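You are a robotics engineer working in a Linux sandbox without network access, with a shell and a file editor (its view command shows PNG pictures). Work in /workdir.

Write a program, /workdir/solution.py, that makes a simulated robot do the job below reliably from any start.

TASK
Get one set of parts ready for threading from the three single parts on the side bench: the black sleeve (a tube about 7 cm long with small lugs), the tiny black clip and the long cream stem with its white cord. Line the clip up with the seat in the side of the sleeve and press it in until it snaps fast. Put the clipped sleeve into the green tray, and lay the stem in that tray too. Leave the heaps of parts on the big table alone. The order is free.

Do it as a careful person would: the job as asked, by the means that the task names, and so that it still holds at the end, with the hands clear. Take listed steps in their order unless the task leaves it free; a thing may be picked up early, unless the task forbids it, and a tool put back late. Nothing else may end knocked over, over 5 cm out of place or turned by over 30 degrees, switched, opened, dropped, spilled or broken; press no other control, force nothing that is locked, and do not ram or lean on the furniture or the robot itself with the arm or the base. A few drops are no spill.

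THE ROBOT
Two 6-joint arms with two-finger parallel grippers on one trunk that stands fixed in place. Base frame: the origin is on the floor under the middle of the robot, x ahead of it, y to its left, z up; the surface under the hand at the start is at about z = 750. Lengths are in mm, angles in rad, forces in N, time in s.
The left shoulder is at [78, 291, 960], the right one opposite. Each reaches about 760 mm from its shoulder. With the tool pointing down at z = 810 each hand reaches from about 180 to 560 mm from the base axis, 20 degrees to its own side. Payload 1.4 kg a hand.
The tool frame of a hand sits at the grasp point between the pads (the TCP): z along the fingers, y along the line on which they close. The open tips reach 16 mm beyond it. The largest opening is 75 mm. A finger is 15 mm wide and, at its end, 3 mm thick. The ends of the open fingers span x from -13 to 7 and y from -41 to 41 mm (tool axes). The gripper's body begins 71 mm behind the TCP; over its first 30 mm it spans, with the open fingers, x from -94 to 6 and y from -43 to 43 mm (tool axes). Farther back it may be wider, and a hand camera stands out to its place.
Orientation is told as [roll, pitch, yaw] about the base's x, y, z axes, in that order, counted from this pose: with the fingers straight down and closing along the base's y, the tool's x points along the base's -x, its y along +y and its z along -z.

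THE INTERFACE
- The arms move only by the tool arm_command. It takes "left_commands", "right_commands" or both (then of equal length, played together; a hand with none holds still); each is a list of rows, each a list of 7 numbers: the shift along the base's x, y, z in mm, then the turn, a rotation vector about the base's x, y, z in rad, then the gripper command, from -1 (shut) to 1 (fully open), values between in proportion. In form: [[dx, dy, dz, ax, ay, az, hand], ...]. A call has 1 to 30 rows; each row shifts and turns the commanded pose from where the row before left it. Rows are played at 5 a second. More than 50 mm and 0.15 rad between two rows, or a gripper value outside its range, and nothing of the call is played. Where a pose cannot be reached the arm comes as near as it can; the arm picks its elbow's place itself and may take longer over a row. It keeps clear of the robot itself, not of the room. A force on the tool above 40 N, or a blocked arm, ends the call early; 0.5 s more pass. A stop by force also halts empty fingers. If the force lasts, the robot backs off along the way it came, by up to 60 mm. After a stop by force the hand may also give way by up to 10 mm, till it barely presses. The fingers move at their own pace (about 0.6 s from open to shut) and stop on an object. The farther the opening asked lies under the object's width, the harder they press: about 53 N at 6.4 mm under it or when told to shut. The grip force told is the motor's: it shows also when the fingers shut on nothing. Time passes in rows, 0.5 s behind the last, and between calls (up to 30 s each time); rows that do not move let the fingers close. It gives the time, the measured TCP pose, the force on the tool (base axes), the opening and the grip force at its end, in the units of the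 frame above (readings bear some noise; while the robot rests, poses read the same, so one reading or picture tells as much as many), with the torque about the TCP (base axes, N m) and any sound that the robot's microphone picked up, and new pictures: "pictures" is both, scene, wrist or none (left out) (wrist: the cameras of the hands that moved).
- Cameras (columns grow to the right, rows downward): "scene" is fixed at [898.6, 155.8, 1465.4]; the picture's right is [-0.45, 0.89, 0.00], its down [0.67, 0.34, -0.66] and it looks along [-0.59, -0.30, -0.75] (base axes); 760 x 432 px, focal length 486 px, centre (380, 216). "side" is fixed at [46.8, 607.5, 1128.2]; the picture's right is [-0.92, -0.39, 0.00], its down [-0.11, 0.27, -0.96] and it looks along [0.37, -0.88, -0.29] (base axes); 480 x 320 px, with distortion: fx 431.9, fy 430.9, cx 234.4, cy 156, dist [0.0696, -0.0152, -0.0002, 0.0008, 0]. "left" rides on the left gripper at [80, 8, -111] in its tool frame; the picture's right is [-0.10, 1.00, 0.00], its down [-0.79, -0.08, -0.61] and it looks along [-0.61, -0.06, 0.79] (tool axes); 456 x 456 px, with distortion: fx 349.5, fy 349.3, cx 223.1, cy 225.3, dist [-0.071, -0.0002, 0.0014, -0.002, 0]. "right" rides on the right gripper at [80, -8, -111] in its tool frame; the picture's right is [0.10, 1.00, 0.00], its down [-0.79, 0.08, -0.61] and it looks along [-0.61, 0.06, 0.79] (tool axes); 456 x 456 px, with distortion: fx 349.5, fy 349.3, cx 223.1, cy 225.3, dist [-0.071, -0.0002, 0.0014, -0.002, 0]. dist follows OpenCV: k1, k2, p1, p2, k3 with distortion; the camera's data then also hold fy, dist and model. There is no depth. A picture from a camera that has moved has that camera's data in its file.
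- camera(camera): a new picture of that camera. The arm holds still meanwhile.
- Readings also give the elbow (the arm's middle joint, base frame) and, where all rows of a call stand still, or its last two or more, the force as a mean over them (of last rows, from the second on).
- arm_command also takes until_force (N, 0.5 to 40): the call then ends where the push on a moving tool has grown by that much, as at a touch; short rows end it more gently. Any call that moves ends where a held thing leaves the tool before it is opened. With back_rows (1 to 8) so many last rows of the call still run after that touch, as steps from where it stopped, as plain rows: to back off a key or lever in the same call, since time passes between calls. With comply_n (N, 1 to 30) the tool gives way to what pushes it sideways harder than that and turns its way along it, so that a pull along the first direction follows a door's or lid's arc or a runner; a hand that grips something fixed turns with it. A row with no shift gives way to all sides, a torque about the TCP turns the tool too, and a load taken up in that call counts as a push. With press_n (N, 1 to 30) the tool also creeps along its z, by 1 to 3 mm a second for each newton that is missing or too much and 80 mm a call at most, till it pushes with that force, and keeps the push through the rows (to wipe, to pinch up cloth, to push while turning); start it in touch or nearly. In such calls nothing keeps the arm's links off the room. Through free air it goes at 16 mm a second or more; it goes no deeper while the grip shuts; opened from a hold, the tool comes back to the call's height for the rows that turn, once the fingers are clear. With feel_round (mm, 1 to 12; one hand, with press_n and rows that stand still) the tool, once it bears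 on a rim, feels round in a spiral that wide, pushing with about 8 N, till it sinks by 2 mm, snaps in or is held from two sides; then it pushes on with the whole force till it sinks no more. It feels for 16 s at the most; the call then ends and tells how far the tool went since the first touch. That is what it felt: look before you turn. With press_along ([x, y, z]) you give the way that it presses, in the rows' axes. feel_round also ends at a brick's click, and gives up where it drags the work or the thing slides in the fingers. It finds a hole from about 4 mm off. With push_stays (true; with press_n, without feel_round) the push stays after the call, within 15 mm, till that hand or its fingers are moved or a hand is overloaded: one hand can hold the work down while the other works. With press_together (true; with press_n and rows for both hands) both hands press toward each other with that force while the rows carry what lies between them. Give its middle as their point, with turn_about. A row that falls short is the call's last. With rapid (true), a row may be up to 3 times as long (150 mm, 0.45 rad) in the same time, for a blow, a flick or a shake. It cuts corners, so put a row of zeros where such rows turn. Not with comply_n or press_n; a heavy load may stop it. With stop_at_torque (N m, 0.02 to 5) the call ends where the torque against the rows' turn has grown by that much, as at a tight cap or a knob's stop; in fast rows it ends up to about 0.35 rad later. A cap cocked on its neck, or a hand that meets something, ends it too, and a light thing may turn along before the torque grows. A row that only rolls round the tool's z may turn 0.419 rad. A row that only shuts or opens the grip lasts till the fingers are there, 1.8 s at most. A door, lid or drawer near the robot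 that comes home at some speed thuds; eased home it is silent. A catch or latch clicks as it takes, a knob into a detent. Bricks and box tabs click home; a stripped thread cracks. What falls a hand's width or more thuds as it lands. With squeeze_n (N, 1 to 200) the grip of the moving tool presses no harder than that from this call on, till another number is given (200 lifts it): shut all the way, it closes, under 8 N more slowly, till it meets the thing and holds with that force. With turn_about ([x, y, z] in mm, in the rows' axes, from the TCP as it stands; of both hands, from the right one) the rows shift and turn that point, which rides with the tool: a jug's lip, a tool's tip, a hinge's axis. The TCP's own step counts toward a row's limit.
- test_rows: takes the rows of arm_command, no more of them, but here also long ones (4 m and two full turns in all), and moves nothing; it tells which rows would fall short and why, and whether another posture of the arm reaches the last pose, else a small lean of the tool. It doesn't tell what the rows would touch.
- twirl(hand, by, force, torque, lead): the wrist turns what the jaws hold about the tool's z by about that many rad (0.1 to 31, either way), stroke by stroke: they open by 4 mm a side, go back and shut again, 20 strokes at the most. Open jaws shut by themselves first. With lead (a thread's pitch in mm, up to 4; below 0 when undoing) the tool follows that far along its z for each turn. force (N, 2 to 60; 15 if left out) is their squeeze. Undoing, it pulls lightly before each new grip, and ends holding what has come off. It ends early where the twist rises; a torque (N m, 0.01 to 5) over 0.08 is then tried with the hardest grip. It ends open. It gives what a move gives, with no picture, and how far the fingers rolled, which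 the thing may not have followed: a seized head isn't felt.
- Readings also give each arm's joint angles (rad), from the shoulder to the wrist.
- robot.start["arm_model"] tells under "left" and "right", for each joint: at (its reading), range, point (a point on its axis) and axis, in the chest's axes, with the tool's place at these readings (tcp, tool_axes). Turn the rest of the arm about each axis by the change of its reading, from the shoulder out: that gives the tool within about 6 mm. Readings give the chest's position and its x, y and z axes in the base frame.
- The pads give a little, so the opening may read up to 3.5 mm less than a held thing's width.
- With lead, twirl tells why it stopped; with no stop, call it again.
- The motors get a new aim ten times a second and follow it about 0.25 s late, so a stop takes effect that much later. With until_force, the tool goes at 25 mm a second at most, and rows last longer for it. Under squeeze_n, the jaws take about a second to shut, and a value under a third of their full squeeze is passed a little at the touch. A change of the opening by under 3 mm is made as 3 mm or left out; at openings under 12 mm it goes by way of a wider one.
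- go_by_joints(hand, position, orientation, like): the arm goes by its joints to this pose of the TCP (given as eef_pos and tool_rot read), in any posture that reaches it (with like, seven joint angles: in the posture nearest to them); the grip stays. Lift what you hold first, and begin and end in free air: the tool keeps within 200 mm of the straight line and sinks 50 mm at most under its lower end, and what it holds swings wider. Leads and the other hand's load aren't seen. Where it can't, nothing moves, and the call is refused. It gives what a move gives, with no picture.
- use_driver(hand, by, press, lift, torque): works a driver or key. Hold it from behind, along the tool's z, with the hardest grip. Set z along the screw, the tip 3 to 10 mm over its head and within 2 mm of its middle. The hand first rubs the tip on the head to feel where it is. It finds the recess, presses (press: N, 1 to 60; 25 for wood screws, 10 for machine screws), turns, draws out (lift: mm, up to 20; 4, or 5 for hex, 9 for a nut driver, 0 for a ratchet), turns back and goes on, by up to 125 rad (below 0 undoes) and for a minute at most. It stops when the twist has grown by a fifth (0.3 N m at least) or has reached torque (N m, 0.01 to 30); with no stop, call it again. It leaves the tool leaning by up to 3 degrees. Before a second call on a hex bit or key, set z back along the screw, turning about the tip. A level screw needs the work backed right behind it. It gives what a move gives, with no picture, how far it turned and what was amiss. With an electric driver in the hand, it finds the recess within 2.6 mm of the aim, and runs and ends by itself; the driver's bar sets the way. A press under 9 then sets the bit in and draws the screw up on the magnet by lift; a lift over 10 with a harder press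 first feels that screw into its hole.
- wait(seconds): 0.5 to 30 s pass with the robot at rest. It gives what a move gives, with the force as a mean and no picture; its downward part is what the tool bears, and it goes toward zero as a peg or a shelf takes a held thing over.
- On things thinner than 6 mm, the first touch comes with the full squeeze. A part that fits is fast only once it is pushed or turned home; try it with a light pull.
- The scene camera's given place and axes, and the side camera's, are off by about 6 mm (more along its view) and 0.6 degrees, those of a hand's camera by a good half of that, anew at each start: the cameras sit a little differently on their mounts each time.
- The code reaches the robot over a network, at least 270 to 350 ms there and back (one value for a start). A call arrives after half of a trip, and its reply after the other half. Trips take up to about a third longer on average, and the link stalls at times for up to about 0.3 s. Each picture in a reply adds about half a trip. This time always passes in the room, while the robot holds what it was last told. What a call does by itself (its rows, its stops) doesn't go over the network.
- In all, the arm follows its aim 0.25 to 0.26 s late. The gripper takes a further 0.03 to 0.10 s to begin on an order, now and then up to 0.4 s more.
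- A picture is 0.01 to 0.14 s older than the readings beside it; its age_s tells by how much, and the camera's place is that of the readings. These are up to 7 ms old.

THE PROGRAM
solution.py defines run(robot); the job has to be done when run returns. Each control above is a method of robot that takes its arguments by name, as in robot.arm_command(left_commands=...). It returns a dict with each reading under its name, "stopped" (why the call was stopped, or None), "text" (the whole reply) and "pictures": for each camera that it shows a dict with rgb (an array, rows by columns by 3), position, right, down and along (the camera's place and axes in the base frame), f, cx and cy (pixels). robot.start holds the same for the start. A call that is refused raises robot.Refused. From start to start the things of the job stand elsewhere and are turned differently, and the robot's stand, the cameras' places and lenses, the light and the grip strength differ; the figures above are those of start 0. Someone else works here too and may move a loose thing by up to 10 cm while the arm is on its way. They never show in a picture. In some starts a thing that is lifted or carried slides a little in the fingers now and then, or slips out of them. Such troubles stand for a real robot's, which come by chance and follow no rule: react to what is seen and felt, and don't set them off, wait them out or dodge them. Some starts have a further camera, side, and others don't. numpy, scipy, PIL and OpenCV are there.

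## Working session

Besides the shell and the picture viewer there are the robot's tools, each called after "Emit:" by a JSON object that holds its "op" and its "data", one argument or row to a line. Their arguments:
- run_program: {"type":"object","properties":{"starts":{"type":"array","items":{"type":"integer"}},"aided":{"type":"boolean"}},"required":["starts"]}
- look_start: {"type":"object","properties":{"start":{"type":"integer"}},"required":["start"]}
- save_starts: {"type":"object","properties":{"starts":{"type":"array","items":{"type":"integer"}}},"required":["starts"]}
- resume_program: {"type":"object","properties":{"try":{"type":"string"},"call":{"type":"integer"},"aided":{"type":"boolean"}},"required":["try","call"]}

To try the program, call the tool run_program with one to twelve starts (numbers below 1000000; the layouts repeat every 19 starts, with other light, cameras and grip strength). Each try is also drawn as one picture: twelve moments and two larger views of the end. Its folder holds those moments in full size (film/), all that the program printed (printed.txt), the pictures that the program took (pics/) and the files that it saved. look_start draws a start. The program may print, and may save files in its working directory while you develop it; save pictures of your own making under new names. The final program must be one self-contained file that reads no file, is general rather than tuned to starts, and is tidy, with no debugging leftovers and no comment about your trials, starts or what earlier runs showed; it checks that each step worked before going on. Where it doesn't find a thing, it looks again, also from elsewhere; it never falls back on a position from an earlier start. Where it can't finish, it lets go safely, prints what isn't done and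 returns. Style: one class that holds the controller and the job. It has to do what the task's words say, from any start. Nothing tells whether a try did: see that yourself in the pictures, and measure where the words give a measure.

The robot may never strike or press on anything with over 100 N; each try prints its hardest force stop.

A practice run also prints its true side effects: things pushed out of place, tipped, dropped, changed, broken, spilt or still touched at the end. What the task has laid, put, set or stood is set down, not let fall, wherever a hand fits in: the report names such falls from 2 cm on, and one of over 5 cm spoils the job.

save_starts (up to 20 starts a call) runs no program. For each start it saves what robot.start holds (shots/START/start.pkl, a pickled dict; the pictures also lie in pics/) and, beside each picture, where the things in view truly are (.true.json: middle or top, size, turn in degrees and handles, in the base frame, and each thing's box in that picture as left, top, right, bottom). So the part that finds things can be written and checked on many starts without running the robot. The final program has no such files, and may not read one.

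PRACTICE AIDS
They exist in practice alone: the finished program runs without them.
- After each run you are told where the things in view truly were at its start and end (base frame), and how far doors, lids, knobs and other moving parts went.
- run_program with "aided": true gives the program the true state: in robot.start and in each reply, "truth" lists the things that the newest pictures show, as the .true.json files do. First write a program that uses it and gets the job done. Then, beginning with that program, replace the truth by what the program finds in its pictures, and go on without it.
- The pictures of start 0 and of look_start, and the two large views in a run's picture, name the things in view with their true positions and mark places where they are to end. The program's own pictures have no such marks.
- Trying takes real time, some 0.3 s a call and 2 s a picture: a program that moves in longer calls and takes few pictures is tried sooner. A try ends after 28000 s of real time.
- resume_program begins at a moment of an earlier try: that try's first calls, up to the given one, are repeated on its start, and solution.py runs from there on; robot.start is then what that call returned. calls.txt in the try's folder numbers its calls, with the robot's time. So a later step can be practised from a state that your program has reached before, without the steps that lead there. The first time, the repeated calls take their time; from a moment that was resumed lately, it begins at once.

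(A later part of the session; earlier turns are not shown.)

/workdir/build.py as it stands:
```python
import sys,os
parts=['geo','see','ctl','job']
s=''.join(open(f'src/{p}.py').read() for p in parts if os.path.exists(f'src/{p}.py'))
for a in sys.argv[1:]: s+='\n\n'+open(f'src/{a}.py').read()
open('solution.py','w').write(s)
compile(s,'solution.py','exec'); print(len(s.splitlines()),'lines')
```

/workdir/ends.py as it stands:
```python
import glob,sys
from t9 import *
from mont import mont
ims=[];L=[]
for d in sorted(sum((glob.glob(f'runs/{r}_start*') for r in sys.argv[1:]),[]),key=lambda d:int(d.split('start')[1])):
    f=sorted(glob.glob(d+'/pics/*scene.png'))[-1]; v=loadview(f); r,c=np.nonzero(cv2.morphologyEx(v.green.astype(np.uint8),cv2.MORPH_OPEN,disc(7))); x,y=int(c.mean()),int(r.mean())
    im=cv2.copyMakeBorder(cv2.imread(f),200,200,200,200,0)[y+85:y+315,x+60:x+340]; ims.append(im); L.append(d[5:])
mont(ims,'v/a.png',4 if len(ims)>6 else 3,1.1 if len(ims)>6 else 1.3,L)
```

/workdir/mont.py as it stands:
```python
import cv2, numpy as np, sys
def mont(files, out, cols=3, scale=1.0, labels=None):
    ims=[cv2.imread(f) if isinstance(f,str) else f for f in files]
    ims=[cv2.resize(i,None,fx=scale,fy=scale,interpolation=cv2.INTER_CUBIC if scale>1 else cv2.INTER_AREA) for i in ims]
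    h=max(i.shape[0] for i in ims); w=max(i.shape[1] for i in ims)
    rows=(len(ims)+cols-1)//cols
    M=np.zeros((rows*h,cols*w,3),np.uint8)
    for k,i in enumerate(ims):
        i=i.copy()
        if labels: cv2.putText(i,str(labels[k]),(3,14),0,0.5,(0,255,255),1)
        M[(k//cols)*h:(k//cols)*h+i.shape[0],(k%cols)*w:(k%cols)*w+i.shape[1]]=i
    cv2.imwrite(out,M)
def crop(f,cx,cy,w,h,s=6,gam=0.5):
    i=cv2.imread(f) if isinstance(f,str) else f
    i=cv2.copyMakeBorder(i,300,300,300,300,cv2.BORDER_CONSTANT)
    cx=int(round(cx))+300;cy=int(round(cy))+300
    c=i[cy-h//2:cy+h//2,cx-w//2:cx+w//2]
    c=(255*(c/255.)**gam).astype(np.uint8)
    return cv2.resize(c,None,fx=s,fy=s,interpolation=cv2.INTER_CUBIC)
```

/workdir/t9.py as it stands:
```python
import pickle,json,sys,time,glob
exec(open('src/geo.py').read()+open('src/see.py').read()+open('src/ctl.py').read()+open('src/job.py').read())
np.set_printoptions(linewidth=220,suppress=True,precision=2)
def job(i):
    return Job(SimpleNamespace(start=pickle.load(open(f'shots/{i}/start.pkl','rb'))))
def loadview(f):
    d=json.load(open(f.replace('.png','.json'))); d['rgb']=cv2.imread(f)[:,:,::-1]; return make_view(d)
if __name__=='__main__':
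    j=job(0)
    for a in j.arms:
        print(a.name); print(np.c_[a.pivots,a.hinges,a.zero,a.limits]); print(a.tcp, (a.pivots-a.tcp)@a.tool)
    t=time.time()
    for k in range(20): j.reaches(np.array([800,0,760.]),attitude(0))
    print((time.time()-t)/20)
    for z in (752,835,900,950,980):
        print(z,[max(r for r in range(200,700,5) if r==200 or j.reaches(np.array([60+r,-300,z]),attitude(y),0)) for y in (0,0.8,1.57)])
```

```bash
cd /workdir && python3 build.py dev x6 && cat > q7.py <<'E'
import glob,cv2,numpy as np,sys
for d in sorted(glob.glob('runs/04[12]_start*')):
    out=[]
    for cam in('scene','left','right'):
        fs=sorted(glob.glob(d+f'/pics/*{cam}.png'))[1:12]
        if not fs: out.append('-'); continue
        g=np.array([cv2.imread(f)[:,:,1] for f in fs]); out.append(f"{cam[0]} top{np.percentile(g,99.95):.0f} p75 {np.percentile(g,75):.0f} sat{(g>238).mean()*100:.1f}")
    print(d[5:],*out,sep=' | ')
E
python3 q7.py
```

```text
1453 lines
041_start10 | s top247 p75 141 sat0.2 | - | r top238 p75 124 sat0.0
041_start100 | s top255 p75 155 sat1.5 | l top218 p75 144 sat0.0 | r top255 p75 147 sat0.4
041_start101 | s top240 p75 121 sat0.1 | l top227 p75 140 sat0.0 | r top255 p75 154 sat0.3
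041_start12 | s top255 p75 140 sat0.6 | l top232 p75 140 sat0.0 | r top255 p75 147 sat0.4
041_start134 | s top255 p75 146 sat0.7 | l top196 p75 121 sat0.0 | r top249 p75 133 sat0.2
041_start143 | s top236 p75 139 sat0.0 | l top243 p75 155 sat0.1 | r top255 p75 135 sat0.3
041_start16 | s top255 p75 145 sat0.3 | l top244 p75 128 sat0.1 | r top225 p75 132 sat0.0
041_start17 | s top255 p75 123 sat0.8 | l top238 p75 120 sat0.0 | r top200 p75 127 sat0.0
041_start3 | s top237 p75 118 sat0.0 | l top211 p75 122 sat0.0 | r top242 p75 120 sat0.1
041_start5 | s top255 p75 144 sat0.2 | l top255 p75 157 sat0.2 | r top223 p75 115 sat0.0
041_start6 | s top255 p75 142 sat0.2 | l top249 p75 157 sat0.1 | r top230 p75 131 sat0.0
041_start9 | s top255 p75 157 sat1.1 | - | r top255 p75 157 sat0.9
042_start101 | s top240 p75 120 sat0.1 | l top232 p75 129 sat0.0 | r top255 p75 151 sat0.6
042_start102 | s top255 p75 171 sat0.9 | l top255 p75 154 sat0.6 | r top216 p75 143 sat0.0
042_start103 | s top255 p75 137 sat0.3 | l top231 p75 136 sat0.0 | r top255 p75 152 sat0.4
042_start104 | s top242 p75 125 sat0.2 | - | r top255 p75 138 sat0.3
042_start105 | s top253 p75 140 sat0.4 | - | r top246 p75 146 sat0.1
042_start106 | s top219 p75 124 sat0.0 | l top241 p75 133 sat0.1 | r top255 p75 148 sat0.1
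042_start107 | s top255 p75 158 sat0.5 | l top237 p75 138 sat0.0 | r top255 p75 157 sat0.5
042_start108 | s top239 p75 154 sat0.1 | l top254 p75 156 sat0.2 | r top255 p75 193 sat8.1
042_start109 | s top236 p75 123 sat0.0 | l top202 p75 116 sat0.0 | r top246 p75 129 sat0.1
042_start110 | s top255 p75 132 sat0.7 | l top186 p75 120 sat0.0 | r top231 p75 123 sat0.0
042_start5 | s top255 p75 144 sat0.4 | l top255 p75 152 sat0.2 | r top235 p75 118 sat0.0
042_start6 | s top255 p75 141 sat0.2 | l top253 p75 148 sat0.1 | r top235 p75 133 sat0.0
```

Emit:
{"op": "run_program", "data": {
  "starts": [108,111,112,113,114,115,116,117,118,119,120,121],
  "aided": true
}}

```text
start 108: the program ran to its end; ended at 331 s after 217 calls; force stops 0; side effects: none; picture: runs/043_start108/film.png
truly, at the start (base frame, mm): spare black sleeve middle [384.0, 51.0, 758.0], turned -85.0 degrees; green tray middle [525.0, -173.0, 776.0], turned 2.0 degrees; spare stem middle [389.0, -74.0, 754.0], turned 10.0 degrees; loose clip middle [280.0, 70.0, 752.0], turned 180.0 degrees; stem's tied cord middle [289.0, -191.0, 752.0]
truly, at the end (base frame, mm): spare black sleeve middle [562.0, -185.0, 763.0], turned -84.0 degrees; green tray middle [526.0, -178.0, 772.0], turned 1.0 degrees; spare stem middle [509.0, -175.0, 759.0], turned 99.0 degrees; stem's tied cord middle [565.0, -259.0, 756.0]; loose clip middle [563.0, -187.0, 772.0], turned 96.0 degrees; white tip middle [492.0, -62.0, 757.0], turned to -1.2 degrees (shut 0.0, open 90.0)
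truly, parts that move: white tip turns from 0 (shut) to 90 (open) degrees: -1.2 at the start, -80.2 to -1.2 on the way, -1.2 at the end
  [172] heard: snap
Done.

start 111: the program ran to its end; ended at 371 s after 226 calls; force stops 0; side effects: none; picture: runs/043_start111/film.png
truly, at the start (base frame, mm): spare black sleeve middle [365.0, 0.0, 758.0], turned -71.0 degrees; green tray middle [623.0, 125.0, 776.0], turned 92.0 degrees; spare stem middle [524.0, -11.0, 754.0], turned 100.0 degrees; loose clip middle [380.0, -120.0, 752.0], turned -90.0 degrees; stem's tied cord middle [641.0, -111.0, 752.0]
truly, at the end (base frame, mm): spare black sleeve middle [546.0, 106.0, 762.0], turned 3.0 degrees; green tray middle [625.0, 126.0, 772.0], turned 93.0 degrees; spare stem middle [611.0, 157.0, 759.0], turned -177.0 degrees; white tip middle [497.0, 152.0, 757.0], turned to -1.2 degrees (shut 0.0, open 90.0); loose clip middle [548.0, 107.0, 771.0], turned 4.0 degrees
truly, parts that move: white tip turns from 0 (shut) to 90 (open) degrees: -1.2 at the start, -73.9 to -0.9 on the way, -1.2 at the end
  [35] MOVED tray [525.0, 242.0, 772.0] [577.0, 257.0, 772.0]
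Setback: the tray has been moved.
   at [51]
  [188] heard: snap
Done.

start 112: the program ran to its end; ended at 393 s after 244 calls; force stops 0; side effects: none; picture: runs/043_start112/film.png
truly, at the start (base frame, mm): spare black sleeve middle [316.0, -96.0, 758.0], turned 17.0 degrees; green tray middle [623.0, 126.0, 776.0], turned 92.0 degrees; spare stem middle [524.0, -11.0, 754.0], turned 100.0 degrees; loose clip middle [380.0, -120.0, 752.0], turned -90.0 degrees; stem's tied cord middle [641.0, -110.0, 752.0]
truly, at the end (base frame, mm): spare black sleeve middle [553.0, 101.0, 762.0], turned 3.0 degrees; green tray middle [632.0, 123.0, 772.0], turned 91.0 degrees; spare stem middle [629.0, 142.0, 758.0], turned 180.0 degrees; white tip middle [514.0, 142.0, 757.0], turned to -1.6 degrees (shut 0.0, open 90.0); loose clip middle [555.0, 101.0, 771.0], turned -178.0 degrees
truly, parts that move: white tip turns from 0 (shut) to 90 (open) degrees: -1.2 at the start, -69.3 to -1.2 on the way, -1.6 at the end
  [155] heard: snap
  [180] left hand out of reach, approached as far as the arm can: row 3 (row 3: the arm would meet the robot's body; short by 5.0 mm and 0.0 rad)
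Setback: the left arm fell short.
   at [180]
Setback: the sleeve has gone from its place.
   at [193]
Setback: the sleeve has gone from its place.
   at [206]
Done.

start 113: the program ran to its end; ended at 327 s after 210 calls; force stops 0; side effects: none; picture: runs/043_start113/film.png
truly, at the start (base frame, mm): spare black sleeve middle [427.0, 92.0, 758.0], turned -139.0 degrees; green tray middle [525.0, -173.0, 776.0], turned 2.0 degrees; spare stem middle [389.0, -74.0, 754.0], turned 10.0 degrees; stem's tied cord middle [289.0, -191.0, 752.0]; loose clip middle [280.0, 70.0, 752.0], turned 180.0 degrees
truly, at the end (base frame, mm): spare black sleeve middle [551.0, -201.0, 763.0], turned -91.0 degrees; green tray middle [530.0, -173.0, 772.0], turned 2.0 degrees; spare stem middle [506.0, -179.0, 759.0], turned 90.0 degrees; stem's tied cord middle [538.0, -247.0, 756.0]; loose clip middle [551.0, -203.0, 772.0], turned -90.0 degrees; white tip middle [505.0, -65.0, 757.0], turned to -1.2 degrees (shut 0.0, open 90.0)
truly, parts that move: white tip turns from 0 (shut) to 90 (open) degrees: -1.2 at the start, -73 to -1.2 on the way, -1.2 at the end
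  [165] heard: snap
Done.

start 114: the program ran to its end; ended at 319 s after 198 calls; force stops 0; side effects: none; picture: runs/043_start114/film.png
truly, at the start (base frame, mm): spare black sleeve middle [294.0, -32.0, 758.0], turned -39.0 degrees; green tray middle [575.0, -173.0, 776.0], turned 2.0 degrees; spare stem middle [439.0, -74.0, 754.0], turned 10.0 degrees; loose clip middle [330.0, 70.0, 752.0], turned 180.0 degrees; stem's tied cord middle [339.0, -191.0, 752.0]
truly, at the end (base frame, mm): spare black sleeve middle [609.0, -250.0, 762.0], turned 93.0 degrees; green tray middle [580.0, -171.0, 772.0], turned 2.0 degrees; spare stem middle [549.0, -199.0, 759.0], turned -88.0 degrees; white tip middle [554.0, -313.0, 757.0], turned to -1.2 degrees (shut 0.0, open 90.0); loose clip middle [609.0, -248.0, 771.0], turned -87.0 degrees; stem's tied cord middle [560.0, -107.0, 760.0]
truly, parts that move: white tip turns from 0 (shut) to 90 (open) degrees: -1.2 at the start, -88 to -1.2 on the way, -1.2 at the end
  [153] heard: snap
Done.

start 115: the program ran to its end; ended at 311 s after 207 calls; force stops 0; side effects: none; picture: runs/043_start115/film.png
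truly, at the start (base frame, mm): spare black sleeve middle [269.0, 5.0, 758.0], turned 11.0 degrees; green tray middle [525.0, -173.0, 776.0], turned 2.0 degrees; spare stem middle [389.0, -74.0, 754.0], turned 10.0 degrees; loose clip middle [280.0, 70.0, 752.0], turned 180.0 degrees; stem's tied cord middle [289.0, -191.0, 752.0]
truly, at the end (base frame, mm): spare black sleeve middle [553.0, -197.0, 764.0], turned -91.0 degrees; green tray middle [524.0, -173.0, 772.0], turned 2.0 degrees; spare stem middle [493.0, -165.0, 759.0], turned 90.0 degrees; stem's tied cord middle [540.0, -248.0, 755.0]; loose clip middle [553.0, -199.0, 772.0], turned 89.0 degrees; white tip middle [493.0, -51.0, 757.0], turned to -1.2 degrees (shut 0.0, open 90.0)
truly, parts that move: white tip turns from 0 (shut) to 90 (open) degrees: -1.2 at the start, -77.3 to -1.2 on the way, -1.2 at the end
  [164] heard: snap
Done.

start 116: the program ran to its end; ended at 321 s after 208 calls; force stops 0; side effects: none; picture: runs/043_start116/film.png
truly, at the start (base frame, mm): spare black sleeve middle [418.0, 144.0, 758.0], turned -70.0 degrees; green tray middle [525.0, -123.0, 776.0], turned 2.0 degrees; spare stem middle [389.0, -24.0, 754.0], turned 10.0 degrees; stem's tied cord middle [289.0, -141.0, 752.0]; loose clip middle [280.0, 120.0, 752.0], turned 180.0 degrees
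truly, at the end (base frame, mm): spare black sleeve middle [640.0, -13.0, 762.0], turned -100.0 degrees; green tray middle [579.0, -76.0, 772.0], turned -3.0 degrees; spare stem middle [564.0, -78.0, 759.0], turned 91.0 degrees
truly, parts that move: white tip turns from 0 (shut) to 90 (open) degrees: -1.2 at the start, -90 to 1.2 on the way, 1.2 at the end
  [5] MOVED tray [525.0, -123.0, 776.0] [564.0, -86.0, 776.0]
  [6] MOVED tray [564.0, -86.0, 776.0] [574.0, -76.0, 776.0]
Setback: the tray has been moved.
   at [13]
  [169] heard: snap
Done.

start 117: the program ran to its end; ended at 341 s after 225 calls; force stops 0; side effects: none; picture: runs/043_start117/film.png
truly, at the start (base frame, mm): spare black sleeve middle [334.0, 154.0, 758.0], turned 30.0 degrees; green tray middle [525.0, -123.0, 776.0], turned 2.0 degrees; spare stem middle [389.0, -24.0, 754.0], turned 10.0 degrees; stem's tied cord middle [289.0, -141.0, 752.0]; loose clip middle [280.0, 120.0, 752.0], turned 180.0 degrees
truly, at the end (base frame, mm): spare black sleeve middle [534.0, -186.0, 763.0], turned 91.0 degrees; green tray middle [509.0, -177.0, 772.0], turned 2.0 degrees; spare stem middle [482.0, -178.0, 759.0], turned 91.0 degrees; stem's tied cord middle [494.0, -239.0, 756.0]; loose clip middle [534.0, -184.0, 772.0], turned -88.0 degrees
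truly, parts that move: white tip turns from 0 (shut) to 90 (open) degrees: -1.2 at the start, -76.5 to -1.2 on the way, -1.2 at the end
  [5] MOVED tray [525.0, -123.0, 776.0] [509.0, -176.0, 776.0]
Setback: the tray has been moved.
   at [13]
  [177] heard: snap
Done.

start 118: the program ran to its end; ended at 328 s after 217 calls; force stops 0; side effects: none; picture: runs/043_start118/film.png
truly, at the start (base frame, mm): spare black sleeve middle [432.0, 133.0, 758.0], turned 14.0 degrees; green tray middle [575.0, -123.0, 776.0], turned 2.0 degrees; spare stem middle [439.0, -24.0, 754.0], turned 10.0 degrees; stem's tied cord middle [339.0, -141.0, 752.0]; loose clip middle [330.0, 120.0, 752.0], turned 180.0 degrees
truly, at the end (base frame, mm): spare black sleeve middle [640.0, -53.0, 762.0], turned -90.0 degrees; green tray middle [577.0, -123.0, 772.0], turned 1.0 degrees; spare stem middle [584.0, -107.0, 758.0], turned 99.0 degrees
truly, parts that move: white tip turns from 0 (shut) to 90 (open) degrees: -1.2 at the start, -90 to -0.9 on the way, -4.2 at the end
  [82] stopped in row 8 (right hand): the held thing left the tool; the commanded pose is now the measured one
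Setback: stopped in row 8 (right hand): the held thing left the tool; the commanded pose is now the measured one.
   at [82]
  [179] heard: snap
  [210] MOVED clip [628.0, -54.0, 774.0] [640.0, -55.0, 771.0]
Done.

start 119: the program ran to its end; ended at 285 s after 190 calls; force stops 0; side effects: none; picture: runs/043_start119/film.png
truly, at the start (base frame, mm): spare black sleeve middle [394.0, 142.0, 758.0], turned -62.0 degrees; green tray middle [525.0, -173.0, 776.0], turned 2.0 degrees; spare stem middle [389.0, -74.0, 754.0], turned 10.0 degrees; stem's tied cord middle [289.0, -191.0, 752.0]
truly, at the end (base frame, mm): spare black sleeve middle [591.0, -107.0, 762.0], turned -91.0 degrees; green tray middle [533.0, -177.0, 772.0], turned 1.0 degrees; spare stem middle [497.0, -188.0, 759.0], turned 90.0 degrees; stem's tied cord middle [506.0, -246.0, 756.0]; white tip middle [498.0, -73.0, 757.0], turned to -1.2 degrees (shut 0.0, open 90.0)
truly, parts that move: white tip turns from 0 (shut) to 90 (open) degrees: -1.2 at the start, -81.9 to -1.2 on the way, -1.2 at the end
  [150] heard: snap
  [183] MOVED clip [579.0, -108.0, 776.0] [591.0, -109.0, 771.0]
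Done.

start 120: the program ran to its end; ended at 507 s after 307 calls; force stops 0; side effects: none; picture: runs/043_start120/film.png
truly, at the start (base frame, mm): spare black sleeve middle [256.0, -53.0, 758.0], turned 83.0 degrees; green tray middle [520.0, -176.0, 776.0], turned 3.0 degrees; spare stem middle [383.0, -76.0, 754.0], turned 7.0 degrees; loose clip middle [280.0, 70.0, 752.0], turned 180.0 degrees; stem's tied cord middle [245.0, -162.0, 760.0]
truly, at the end (base frame, mm): spare black sleeve middle [553.0, -258.0, 762.0], turned 93.0 degrees; green tray middle [523.0, -176.0, 772.0], turned 3.0 degrees; spare stem middle [488.0, -188.0, 758.0], turned -85.0 degrees; white tip middle [499.0, -302.0, 757.0], turned to 0.0 degrees (shut 0.0, open 90.0); stem's tied cord middle [467.0, -106.0, 756.0]; loose clip middle [553.0, -256.0, 771.0], turned 93.0 degrees
truly, parts that move: white tip turns from 0 (shut) to 90 (open) degrees: -0.3 at the start, -0.3 to 0 on the way, 0 at the end
Setback: the hand would not line up with the seat.
   at [184]
  [264] heard: snap
Done.

start 121: the program ran to its end; ended at 314 s after 202 calls; force stops 0; side effects: none; picture: runs/043_start121/film.png
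truly, at the start (base frame, mm): spare black sleeve middle [367.0, -20.0, 758.0], turned -142.0 degrees; green tray middle [623.0, 125.0, 776.0], turned 92.0 degrees; spare stem middle [524.0, -11.0, 754.0], turned 100.0 degrees; loose clip middle [380.0, -120.0, 752.0], turned -90.0 degrees; stem's tied cord middle [641.0, -111.0, 752.0]
truly, at the end (base frame, mm): spare black sleeve middle [560.0, 108.0, 762.0], turned 2.0 degrees; green tray middle [633.0, 130.0, 772.0], turned 91.0 degrees; spare stem middle [639.0, 173.0, 759.0], turned -172.0 degrees; white tip middle [525.0, 158.0, 757.0], turned to -1.2 degrees (shut 0.0, open 90.0); loose clip middle [562.0, 108.0, 771.0], turned 1.0 degrees
truly, parts that move: white tip turns from 0 (shut) to 90 (open) degrees: -1.2 at the start, -69.6 to -1 on the way, -1.2 at the end
  [157] heard: snap
Done.
```

```bash
cd /workdir; python3 ends.py 043; sed -n '/heard: snap/,$p' runs/043_start112/more.txt | grep -v " left the" | cut -c1-180; grep -E "seat|in hand|SETB" runs/043_start120/more.txt | cut -c1-170 | head -32
```

```text
  [155] heard: snap
[155] r push 12 [-0.3 -0.3 -1.6] [-2.5 -1.4 12.7]
[158] r after press | true [2.2 0.4 9. ] dy180 t0,0 S316,-96
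[161] r search tray 0 [639.4 117.5 750.8   0.    0.    0. ]
[162] r search sleeve 0 [333.5 -97.5 758.4   0.    0.   -2.9]
[169] l hand [[ 1.05 -0.22 -2.17] [ 0.96 -0.12  0.12] [ 0.72 -0.1  -0.59]] [ 2.   -1.95 -3.09] [ 0.26 -0.44  0.17] 0.94
[171] l recognise sleeve [323.3 -86.6 757.7] [ 0.4  0.  16.3] 1.69
[171] l sleeve plan [-26.4   0.   -6.    0.3   0. ] [562.   95.3 760.9   0.    0.    0. ]
[177] l track sleeve [323.8 -87.2 760.1] [-0.5  0.  15.7] 1.64
  [180] left hand out of reach, approached as far as the arm can: row 3 (row 3: the arm would meet the robot's body; short by 5.0 mm and 0.0 rad)
[180] SETBACK the left arm fell short
[184] r search tray 0 [639.5 117.5 750.1   0.    0.    0. ]
[185] r search sleeve 0 [333.6 -97.6 758.4   0.    0.   -2.9]
[189] l recognise sleeve [313.6 -84.8 753.8] [ 1.2  0.  16.2] 1.64
[189] l sleeve plan [-26.4   0.   -6.    0.2   0. ] [562.1  95.3 760.9  -0.3   0.    0. ]
[193] l track sleeve [313.6 -88.9 753.6] [ 1.1  0.  21.1] 0.49
[193] SETBACK the sleeve has gone from its place
[197] r search tray 0 [639.5 117.5 750.1   0.    0.    0. ]
[198] r search sleeve 0 [333.8 -97.5 758.4   0.    0.   -2.9]
[202] l recognise sleeve [313.2 -84.9 753.6] [ 0.3  0.  16.3] 1.56
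[202] l sleeve plan [-26.4   0.   -6.    0.2   0. ] [562.1  95.2 760.9  -0.3   0.    0. ]
[206] l track sleeve [313.8 -89.1 753.3] [ 0.2  0.  21.1] 0.51
[206] SETBACK the sleeve has gone from its place
[210] r search tray 0 [639.5 117.6 750.    0.    0.    0. ]
[211] r search sleeve 0 [333.7 -97.5 758.4   0.    0.   -2.9]
[215] l recognise sleeve [313.  -84.9 753.8] [ 0.4  0.  16.3] 1.63
[215] l sleeve plan [-26.4   0.   -6.    0.2   0. ] [562.2  95.3 760.9  -0.3   0.    0. ]
[219] l track sleeve [324.  -86.9 759.6] [-0.7  0.  15.9] 1.64
[225] l clasp sleeve 18.4 [301.1 -95.7 751.4]
[231] l walls [-3.2  7.5  0.   0.   0.  -0. ]
[241] l stowed sleeve True
[244] r search tray 0 [640.2 119.9 749.8   0.    0.    0. ]
[244] r left
[132] l in hand -5.10 5.60 1.90 6.1 | true [124.  -9.  18.] dy97 t0,0 S256,-53
[139] l seat False [ 1.3  2.2 11.3] 11.33 [0.1 0.1 0.6] 1.90 1.00 | true [-6.7 -2.8 12. ] dy-1 t1,0 S256,-53
[142] l seat False [-1.9 -0.3 10.6] 10.56 [-0.1  0.1  0.8] 4.20 1.00 | true [-4.  -0.5 10. ] dy-1 t1,0 S256,-53
[145] l seat False [ 1.   0.5 10.8] 10.85 [0.  0.1 0.6] 4.40 1.00 | true [-6.9 -0.9 10. ] dy-1 t1,0 S256,-53
[148] l seat False [ 0.8 -1.3 10.7] 10.69 [0.3 0.4 0.7] 6.30 1.00 | true [-7.1  0.1 10. ] dy-1 t1,0 S256,-53
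[151] l seat False [-0.3  1.1 10.3] 10.34 [0.3 0.6 0.5] 7.80 1.00 | true [-5.7 -2.7 10. ] dy-1 t2,0 S256,-53
[154] l seat False [-1.2 -0.  10.3] 10.31 [0.1 0.3 0.6] 9.10 1.00 | true [-4.8 -1.6 10. ] dy-1 t1,0 S256,-53
[157] l seat False [-0.   0.2  9.9] 9.86 [0.3 0.6 0.4] 11.10 1.00 | true [-5.8 -1.7 10. ] dy-1 t2,0 S256,-53
[160] l seat False [-0.4  2.1 10. ] 10.00 [0.2 0.9 0.4] 11.90 1.00 | true [-5.6 -3.7 10. ] dy-1 t2,0 S256,-53
[163] l seat False [0.5 0.4 9.8] 9.85 [ 0.3 -0.1  0.2] 12.30 1.00 | true [-6.8 -1.8 10. ] dy-1 t1,0 S256,-53
[166] l seat False [1.7 0.4 9.7] 9.72 [0.7 0.  0.5] 13.40 1.00 | true [-7.9 -1.  10. ] dy-1 t1,0 S256,-53
[169] l seat False [ 1.9 -0.2  9.2] 9.17 [0.9 0.3 0.3] 15.30 1.00 | true [-7.8 -2.  10. ] dy-1 t2,0 S256,-53
[172] l seat False [ 2.1 -0.8  9.4] 9.42 [ 0.9 -0.1  0.7] 15.50 1.00 | true [-8.1  0.  10. ] dy-1 t2,0 S257,-53
[175] l seat False [ 1.2 -1.4  9.4] 9.40 [0.3 0.  0.9] 16.70 1.00 | true [-7.1  0.1 10. ] dy-1 t1,0 S257,-53
[178] l seat False [ 1.  -0.2  9.9] 9.86 [0.3 0.4 0.5] 18.20 1.00 | true [-7.9 -1.  10. ] dy-1 t1,0 S257,-53
[181] l seat False [ 2.7 -0.1  9.4] 9.43 [0.7 0.2 0.4] 20.50 1.00 | true [-8.9 -1.1 10. ] dy-1 t2,0 S257,-53
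[184] l seat False [ 1.9 -0.2  9. ] 8.97 [0.4 0.2 1. ] 20.60 1.00 | true [-6.9 -0.9 10. ] dy-1 t1,0 S258,-54
[184] SETBACK the hand would not line up with the seat
[229] l in hand -6.80 4.00 1.70 6.1 | true [111.1 -46.9  18. ] dy87 t0,0 S252,-52
[236] l seat False [-3.2 -2.2 11.9] 11.88 [0.2 0.2 0.1] 2.30 -1.00 | true [-3.2 -1.6 20. ] dy-1 t1,0 S252,-52
[239] l seat False [ 0.4 -1.   6.3] 6.28 [0.1 0.2 0.6] 1.30 -1.00 | true [-0.1 -1.  14. ] dy-1 t1,0 S252,-52
[242] l seat True [-1.5 -0.   0.4] 2.97 [0.2 0.3 0.5] 4.70 -1.00 | true [ 0.  0. 10.] dy-1 t1,0 S252,-52
[245] l seat True [1.  0.7 0.4] 1.82 [ 0.3  0.4 -1.5] 4.50 -1.00 | true [ 2.1  0.8 10. ] dy1 t1,1 S253,-53
[252] l seat False [-5.6 -0.8 21.9] 21.91 [ 2.4  1.3 -1. ] 2.60 -1.00 | true [ 1.1  0.9 10. ] dy0 t0,0 S253,-53
[255] l seat False [ 0.6 -0.9  5.5] 5.48 [-0.1 -0.  -1.5] 1.70 -1.00 | true [ 1.1  0.9 10. ] dy0 t0,0 S253,-53
[258] l seat False [ 0.4 -0.4  5.9] 5.90 [ 0.1 -0.  -1.4] 0.40 -1.00 | true [ 1.1  0.9 10. ] dy0 t0,0 S253,-53
[261] l seat True [-1.1  0.2  0.4] 1.92 [-0.1 -0.  -1.3] 3.40 -1.00 | true [ 1.1  0.9 10. ] dy0 t0,0 S253,-53
```

View /workdir/v/a.png

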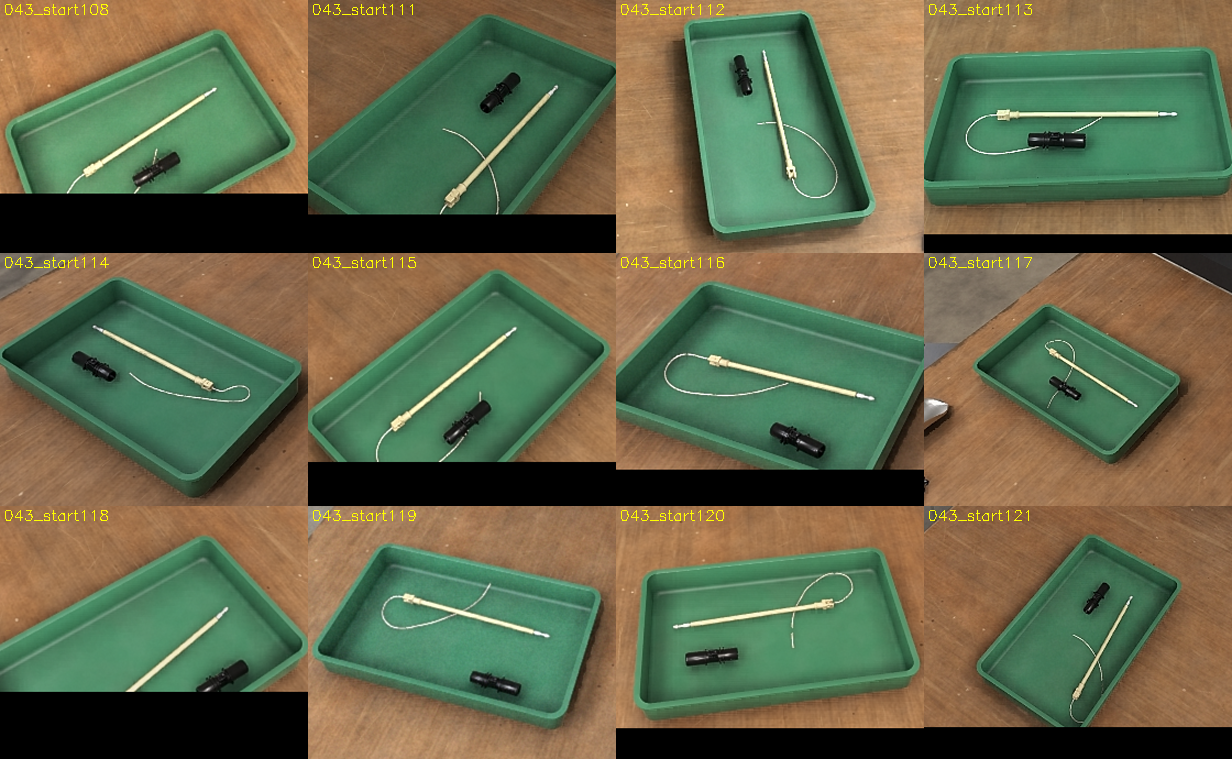

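```bash
cd /workdir && grep -E "sleeve \[|hand \[" runs/043_start120/more.txt | cut -c1-150 | head -8;  grep -E "sleeve \[|hand \[" runs/043_start120/more.txt | cut -c1-150 | tail -16 | head -9; python3 - <<'E'
from mont import mont
import cv2,glob
fs=[f'runs/043_start112/fit_{n}.jpg' for n in('171_recognise','189_recognise','193_track','219_track')]+sorted(glob.glob('runs/043_start120/fit_*'))
fs=fs[:4]+[f for f in fs[4:] if any(k in f for k in('_108','_109','_110','_111','_112','_136','_139','_142','_184','_233','_236','_242'))]
print(fs)
mont([cv2.imread(f) for f in fs[:12]],'v/a.png',4,0.85,[f[9:] for f in fs[:12]])
E
```

```text
[10] r hand [[-4.94  0.73  3.82] [-3.45  0.15  2.06] [-3.91  0.12  1.9 ]] [-3.84  1.48  2.59] [ 3.95 -2.12 -4.05] 0.94
[39] r hand [[-1.    0.39  1.98] [-0.59  0.06 -0.06] [-0.21  0.77  1.59]] [-4.    2.18  3.77] [ 0.81  0.12 -1.03] 0.92
[78] r hand [[ 0.19 -0.59 -1.38] [ 0.67 -0.83  1.36] [ 1.36  0.73  0.33]] [-3.26  1.93  3.87] [-0.51  1.05  0.44] 0.92
[105] l hand [[ 5.01  1.74 -0.07] [ 4.82  1.22 -1.87] [ 5.17  0.86 -0.31]] [ 1.35  4.98 -0.75] [-1.78  1.18  4.84] 0.93
[107] l recognise sleeve [248.1 -72.1 756.3] [-0.3  0.  81.4] 1.42
[136] l recognise sleeve [246.4 -74.4 750.8] [ -2.    0.  261.3] 1.18
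[139] l track sleeve [246.2 -75.2 750.5] [ -2.6   0.  261.3] 1.14
[142] l track sleeve [246.1 -76.  749.3] [ -4.    0.  261.6] 1.15
[178] l track sleeve [247.3 -76.  747.3] [-10.8   0.  261.5] 1.15
[181] l track sleeve [248.1 -75.7 747.7] [-10.7   0.  261.5] 1.13
[184] l track sleeve [248.2 -75.3 747.6] [-11.2   0.  261.7] 1.19
[204] l recognise sleeve [244.4 -70.5 755.4] [ 0.6  0.  95.6] 1.43
[233] l recognise sleeve [243.4 -71.4 758. ] [-0.3  0.  95.2] 1.17
[236] l track sleeve [242.9 -71.8 758.1] [ 0.3  0.  95.3] 1.06
[239] l track sleeve [242.7 -72.4 756.9] [ 0.3  0.  95.7] 1.08
[242] l track sleeve [242.9 -72.5 756.7] [ 0.   0.  95.6] 1.13
[245] l track sleeve [244.3 -73.3 757.5] [-0.3  0.  93.5] 1.16
['runs/043_start112/fit_171_recognise.jpg', 'runs/043_start112/fit_189_recognise.jpg', 'runs/043_start112/fit_193_track.jpg', 'runs/043_start112/fit_219_track.jpg', 'runs/043_start120/fit_109_recognise.jpg', 'runs/043_start120/fit_112_recognise.jpg', 'runs/043_start120/fit_136_recognise.jpg', 'runs/043_start120/fit_139_track.jpg', 'runs/043_start120/fit_142_track.jpg', 'runs/043_start120/fit_184_track.jpg', 'runs/043_start120/fit_233_recognise.jpg', 'runs/043_start120/fit_236_track.jpg', 'runs/043_start120/fit_242_track.jpg']
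```

View /workdir/v/a.png

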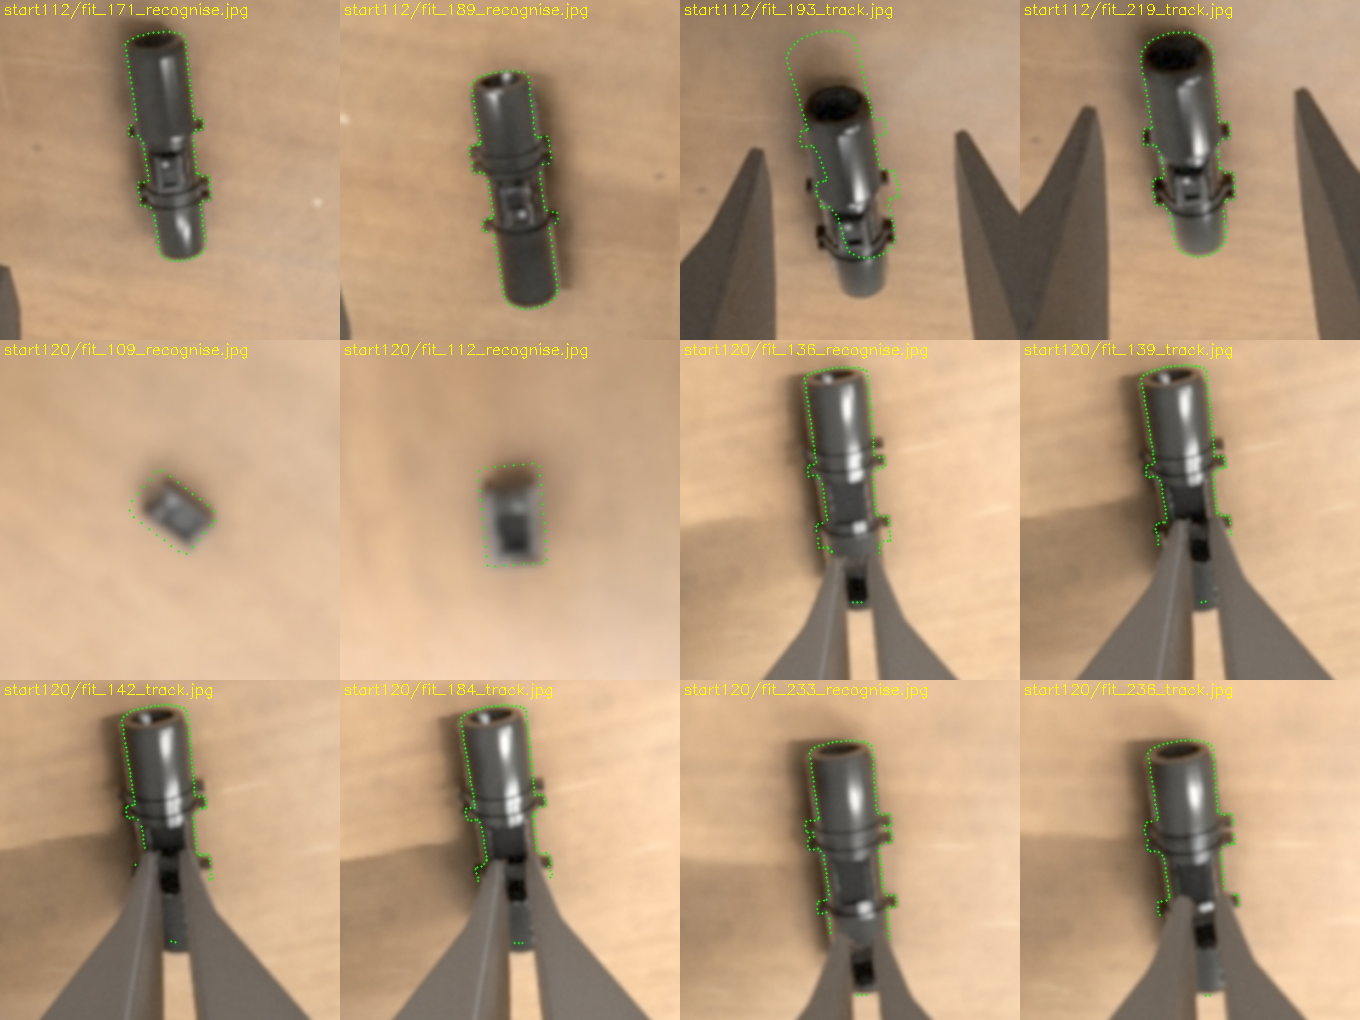

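```bash
cd /workdir && ls && wc -l src/*.py && cat build.py && cp -r src old/src_043
```

```text
a10.py
a11.py
a12.py
a13.py
a14.py
a2.py
a3.py
a4.py
a5.py
a6.py
a8.py
a8b.py
a9.py
build.py
e1.py
e10.py
e11.py
e12.py
e13.py
e14.py
e15.py
e16.py
e17.py
e18.py
e2.py
e3.py
e4.py
e5.py
e6.py
e7.py
e8.py
e9.py
ed.py
ends.py
fit0.py
lg.py
lib0.py
look0.py
mkset.py
mod0.py
mont.py
old
pics
q1.py
q2.py
q3.py
q4.py
q5.py
q6.py
q7.py
runs
set.pkl
shots
solution.py
src
st0.py
start0
t1.py
t10.py
t11.py
t12.py
t13.py
t14.py
t15.py
t16.py
t17.py
t2.py
t3.py
t4.py
t5.py
t6.py
t7.py
t8.py
t9.py
v
  272 src/ctl.py
   50 src/dev.py
  226 src/geo.py
  526 src/job.py
  370 src/see.py
   15 src/x1.py
   22 src/x2.py
   26 src/x3.py
   25 src/x4.py
   15 src/x5.py
    5 src/x6.py
   15 src/x7.py
   17 src/x8.py
 1584 total
import sys,os
parts=['geo','see','ctl','job']
s=''.join(open(f'src/{p}.py').read() for p in parts if os.path.exists(f'src/{p}.py'))
for a in sys.argv[1:]: s+='\n\n'+open(f'src/{a}.py').read()
open('solution.py','w').write(s)
compile(s,'solution.py','exec'); print(len(s.splitlines()),'lines')
```

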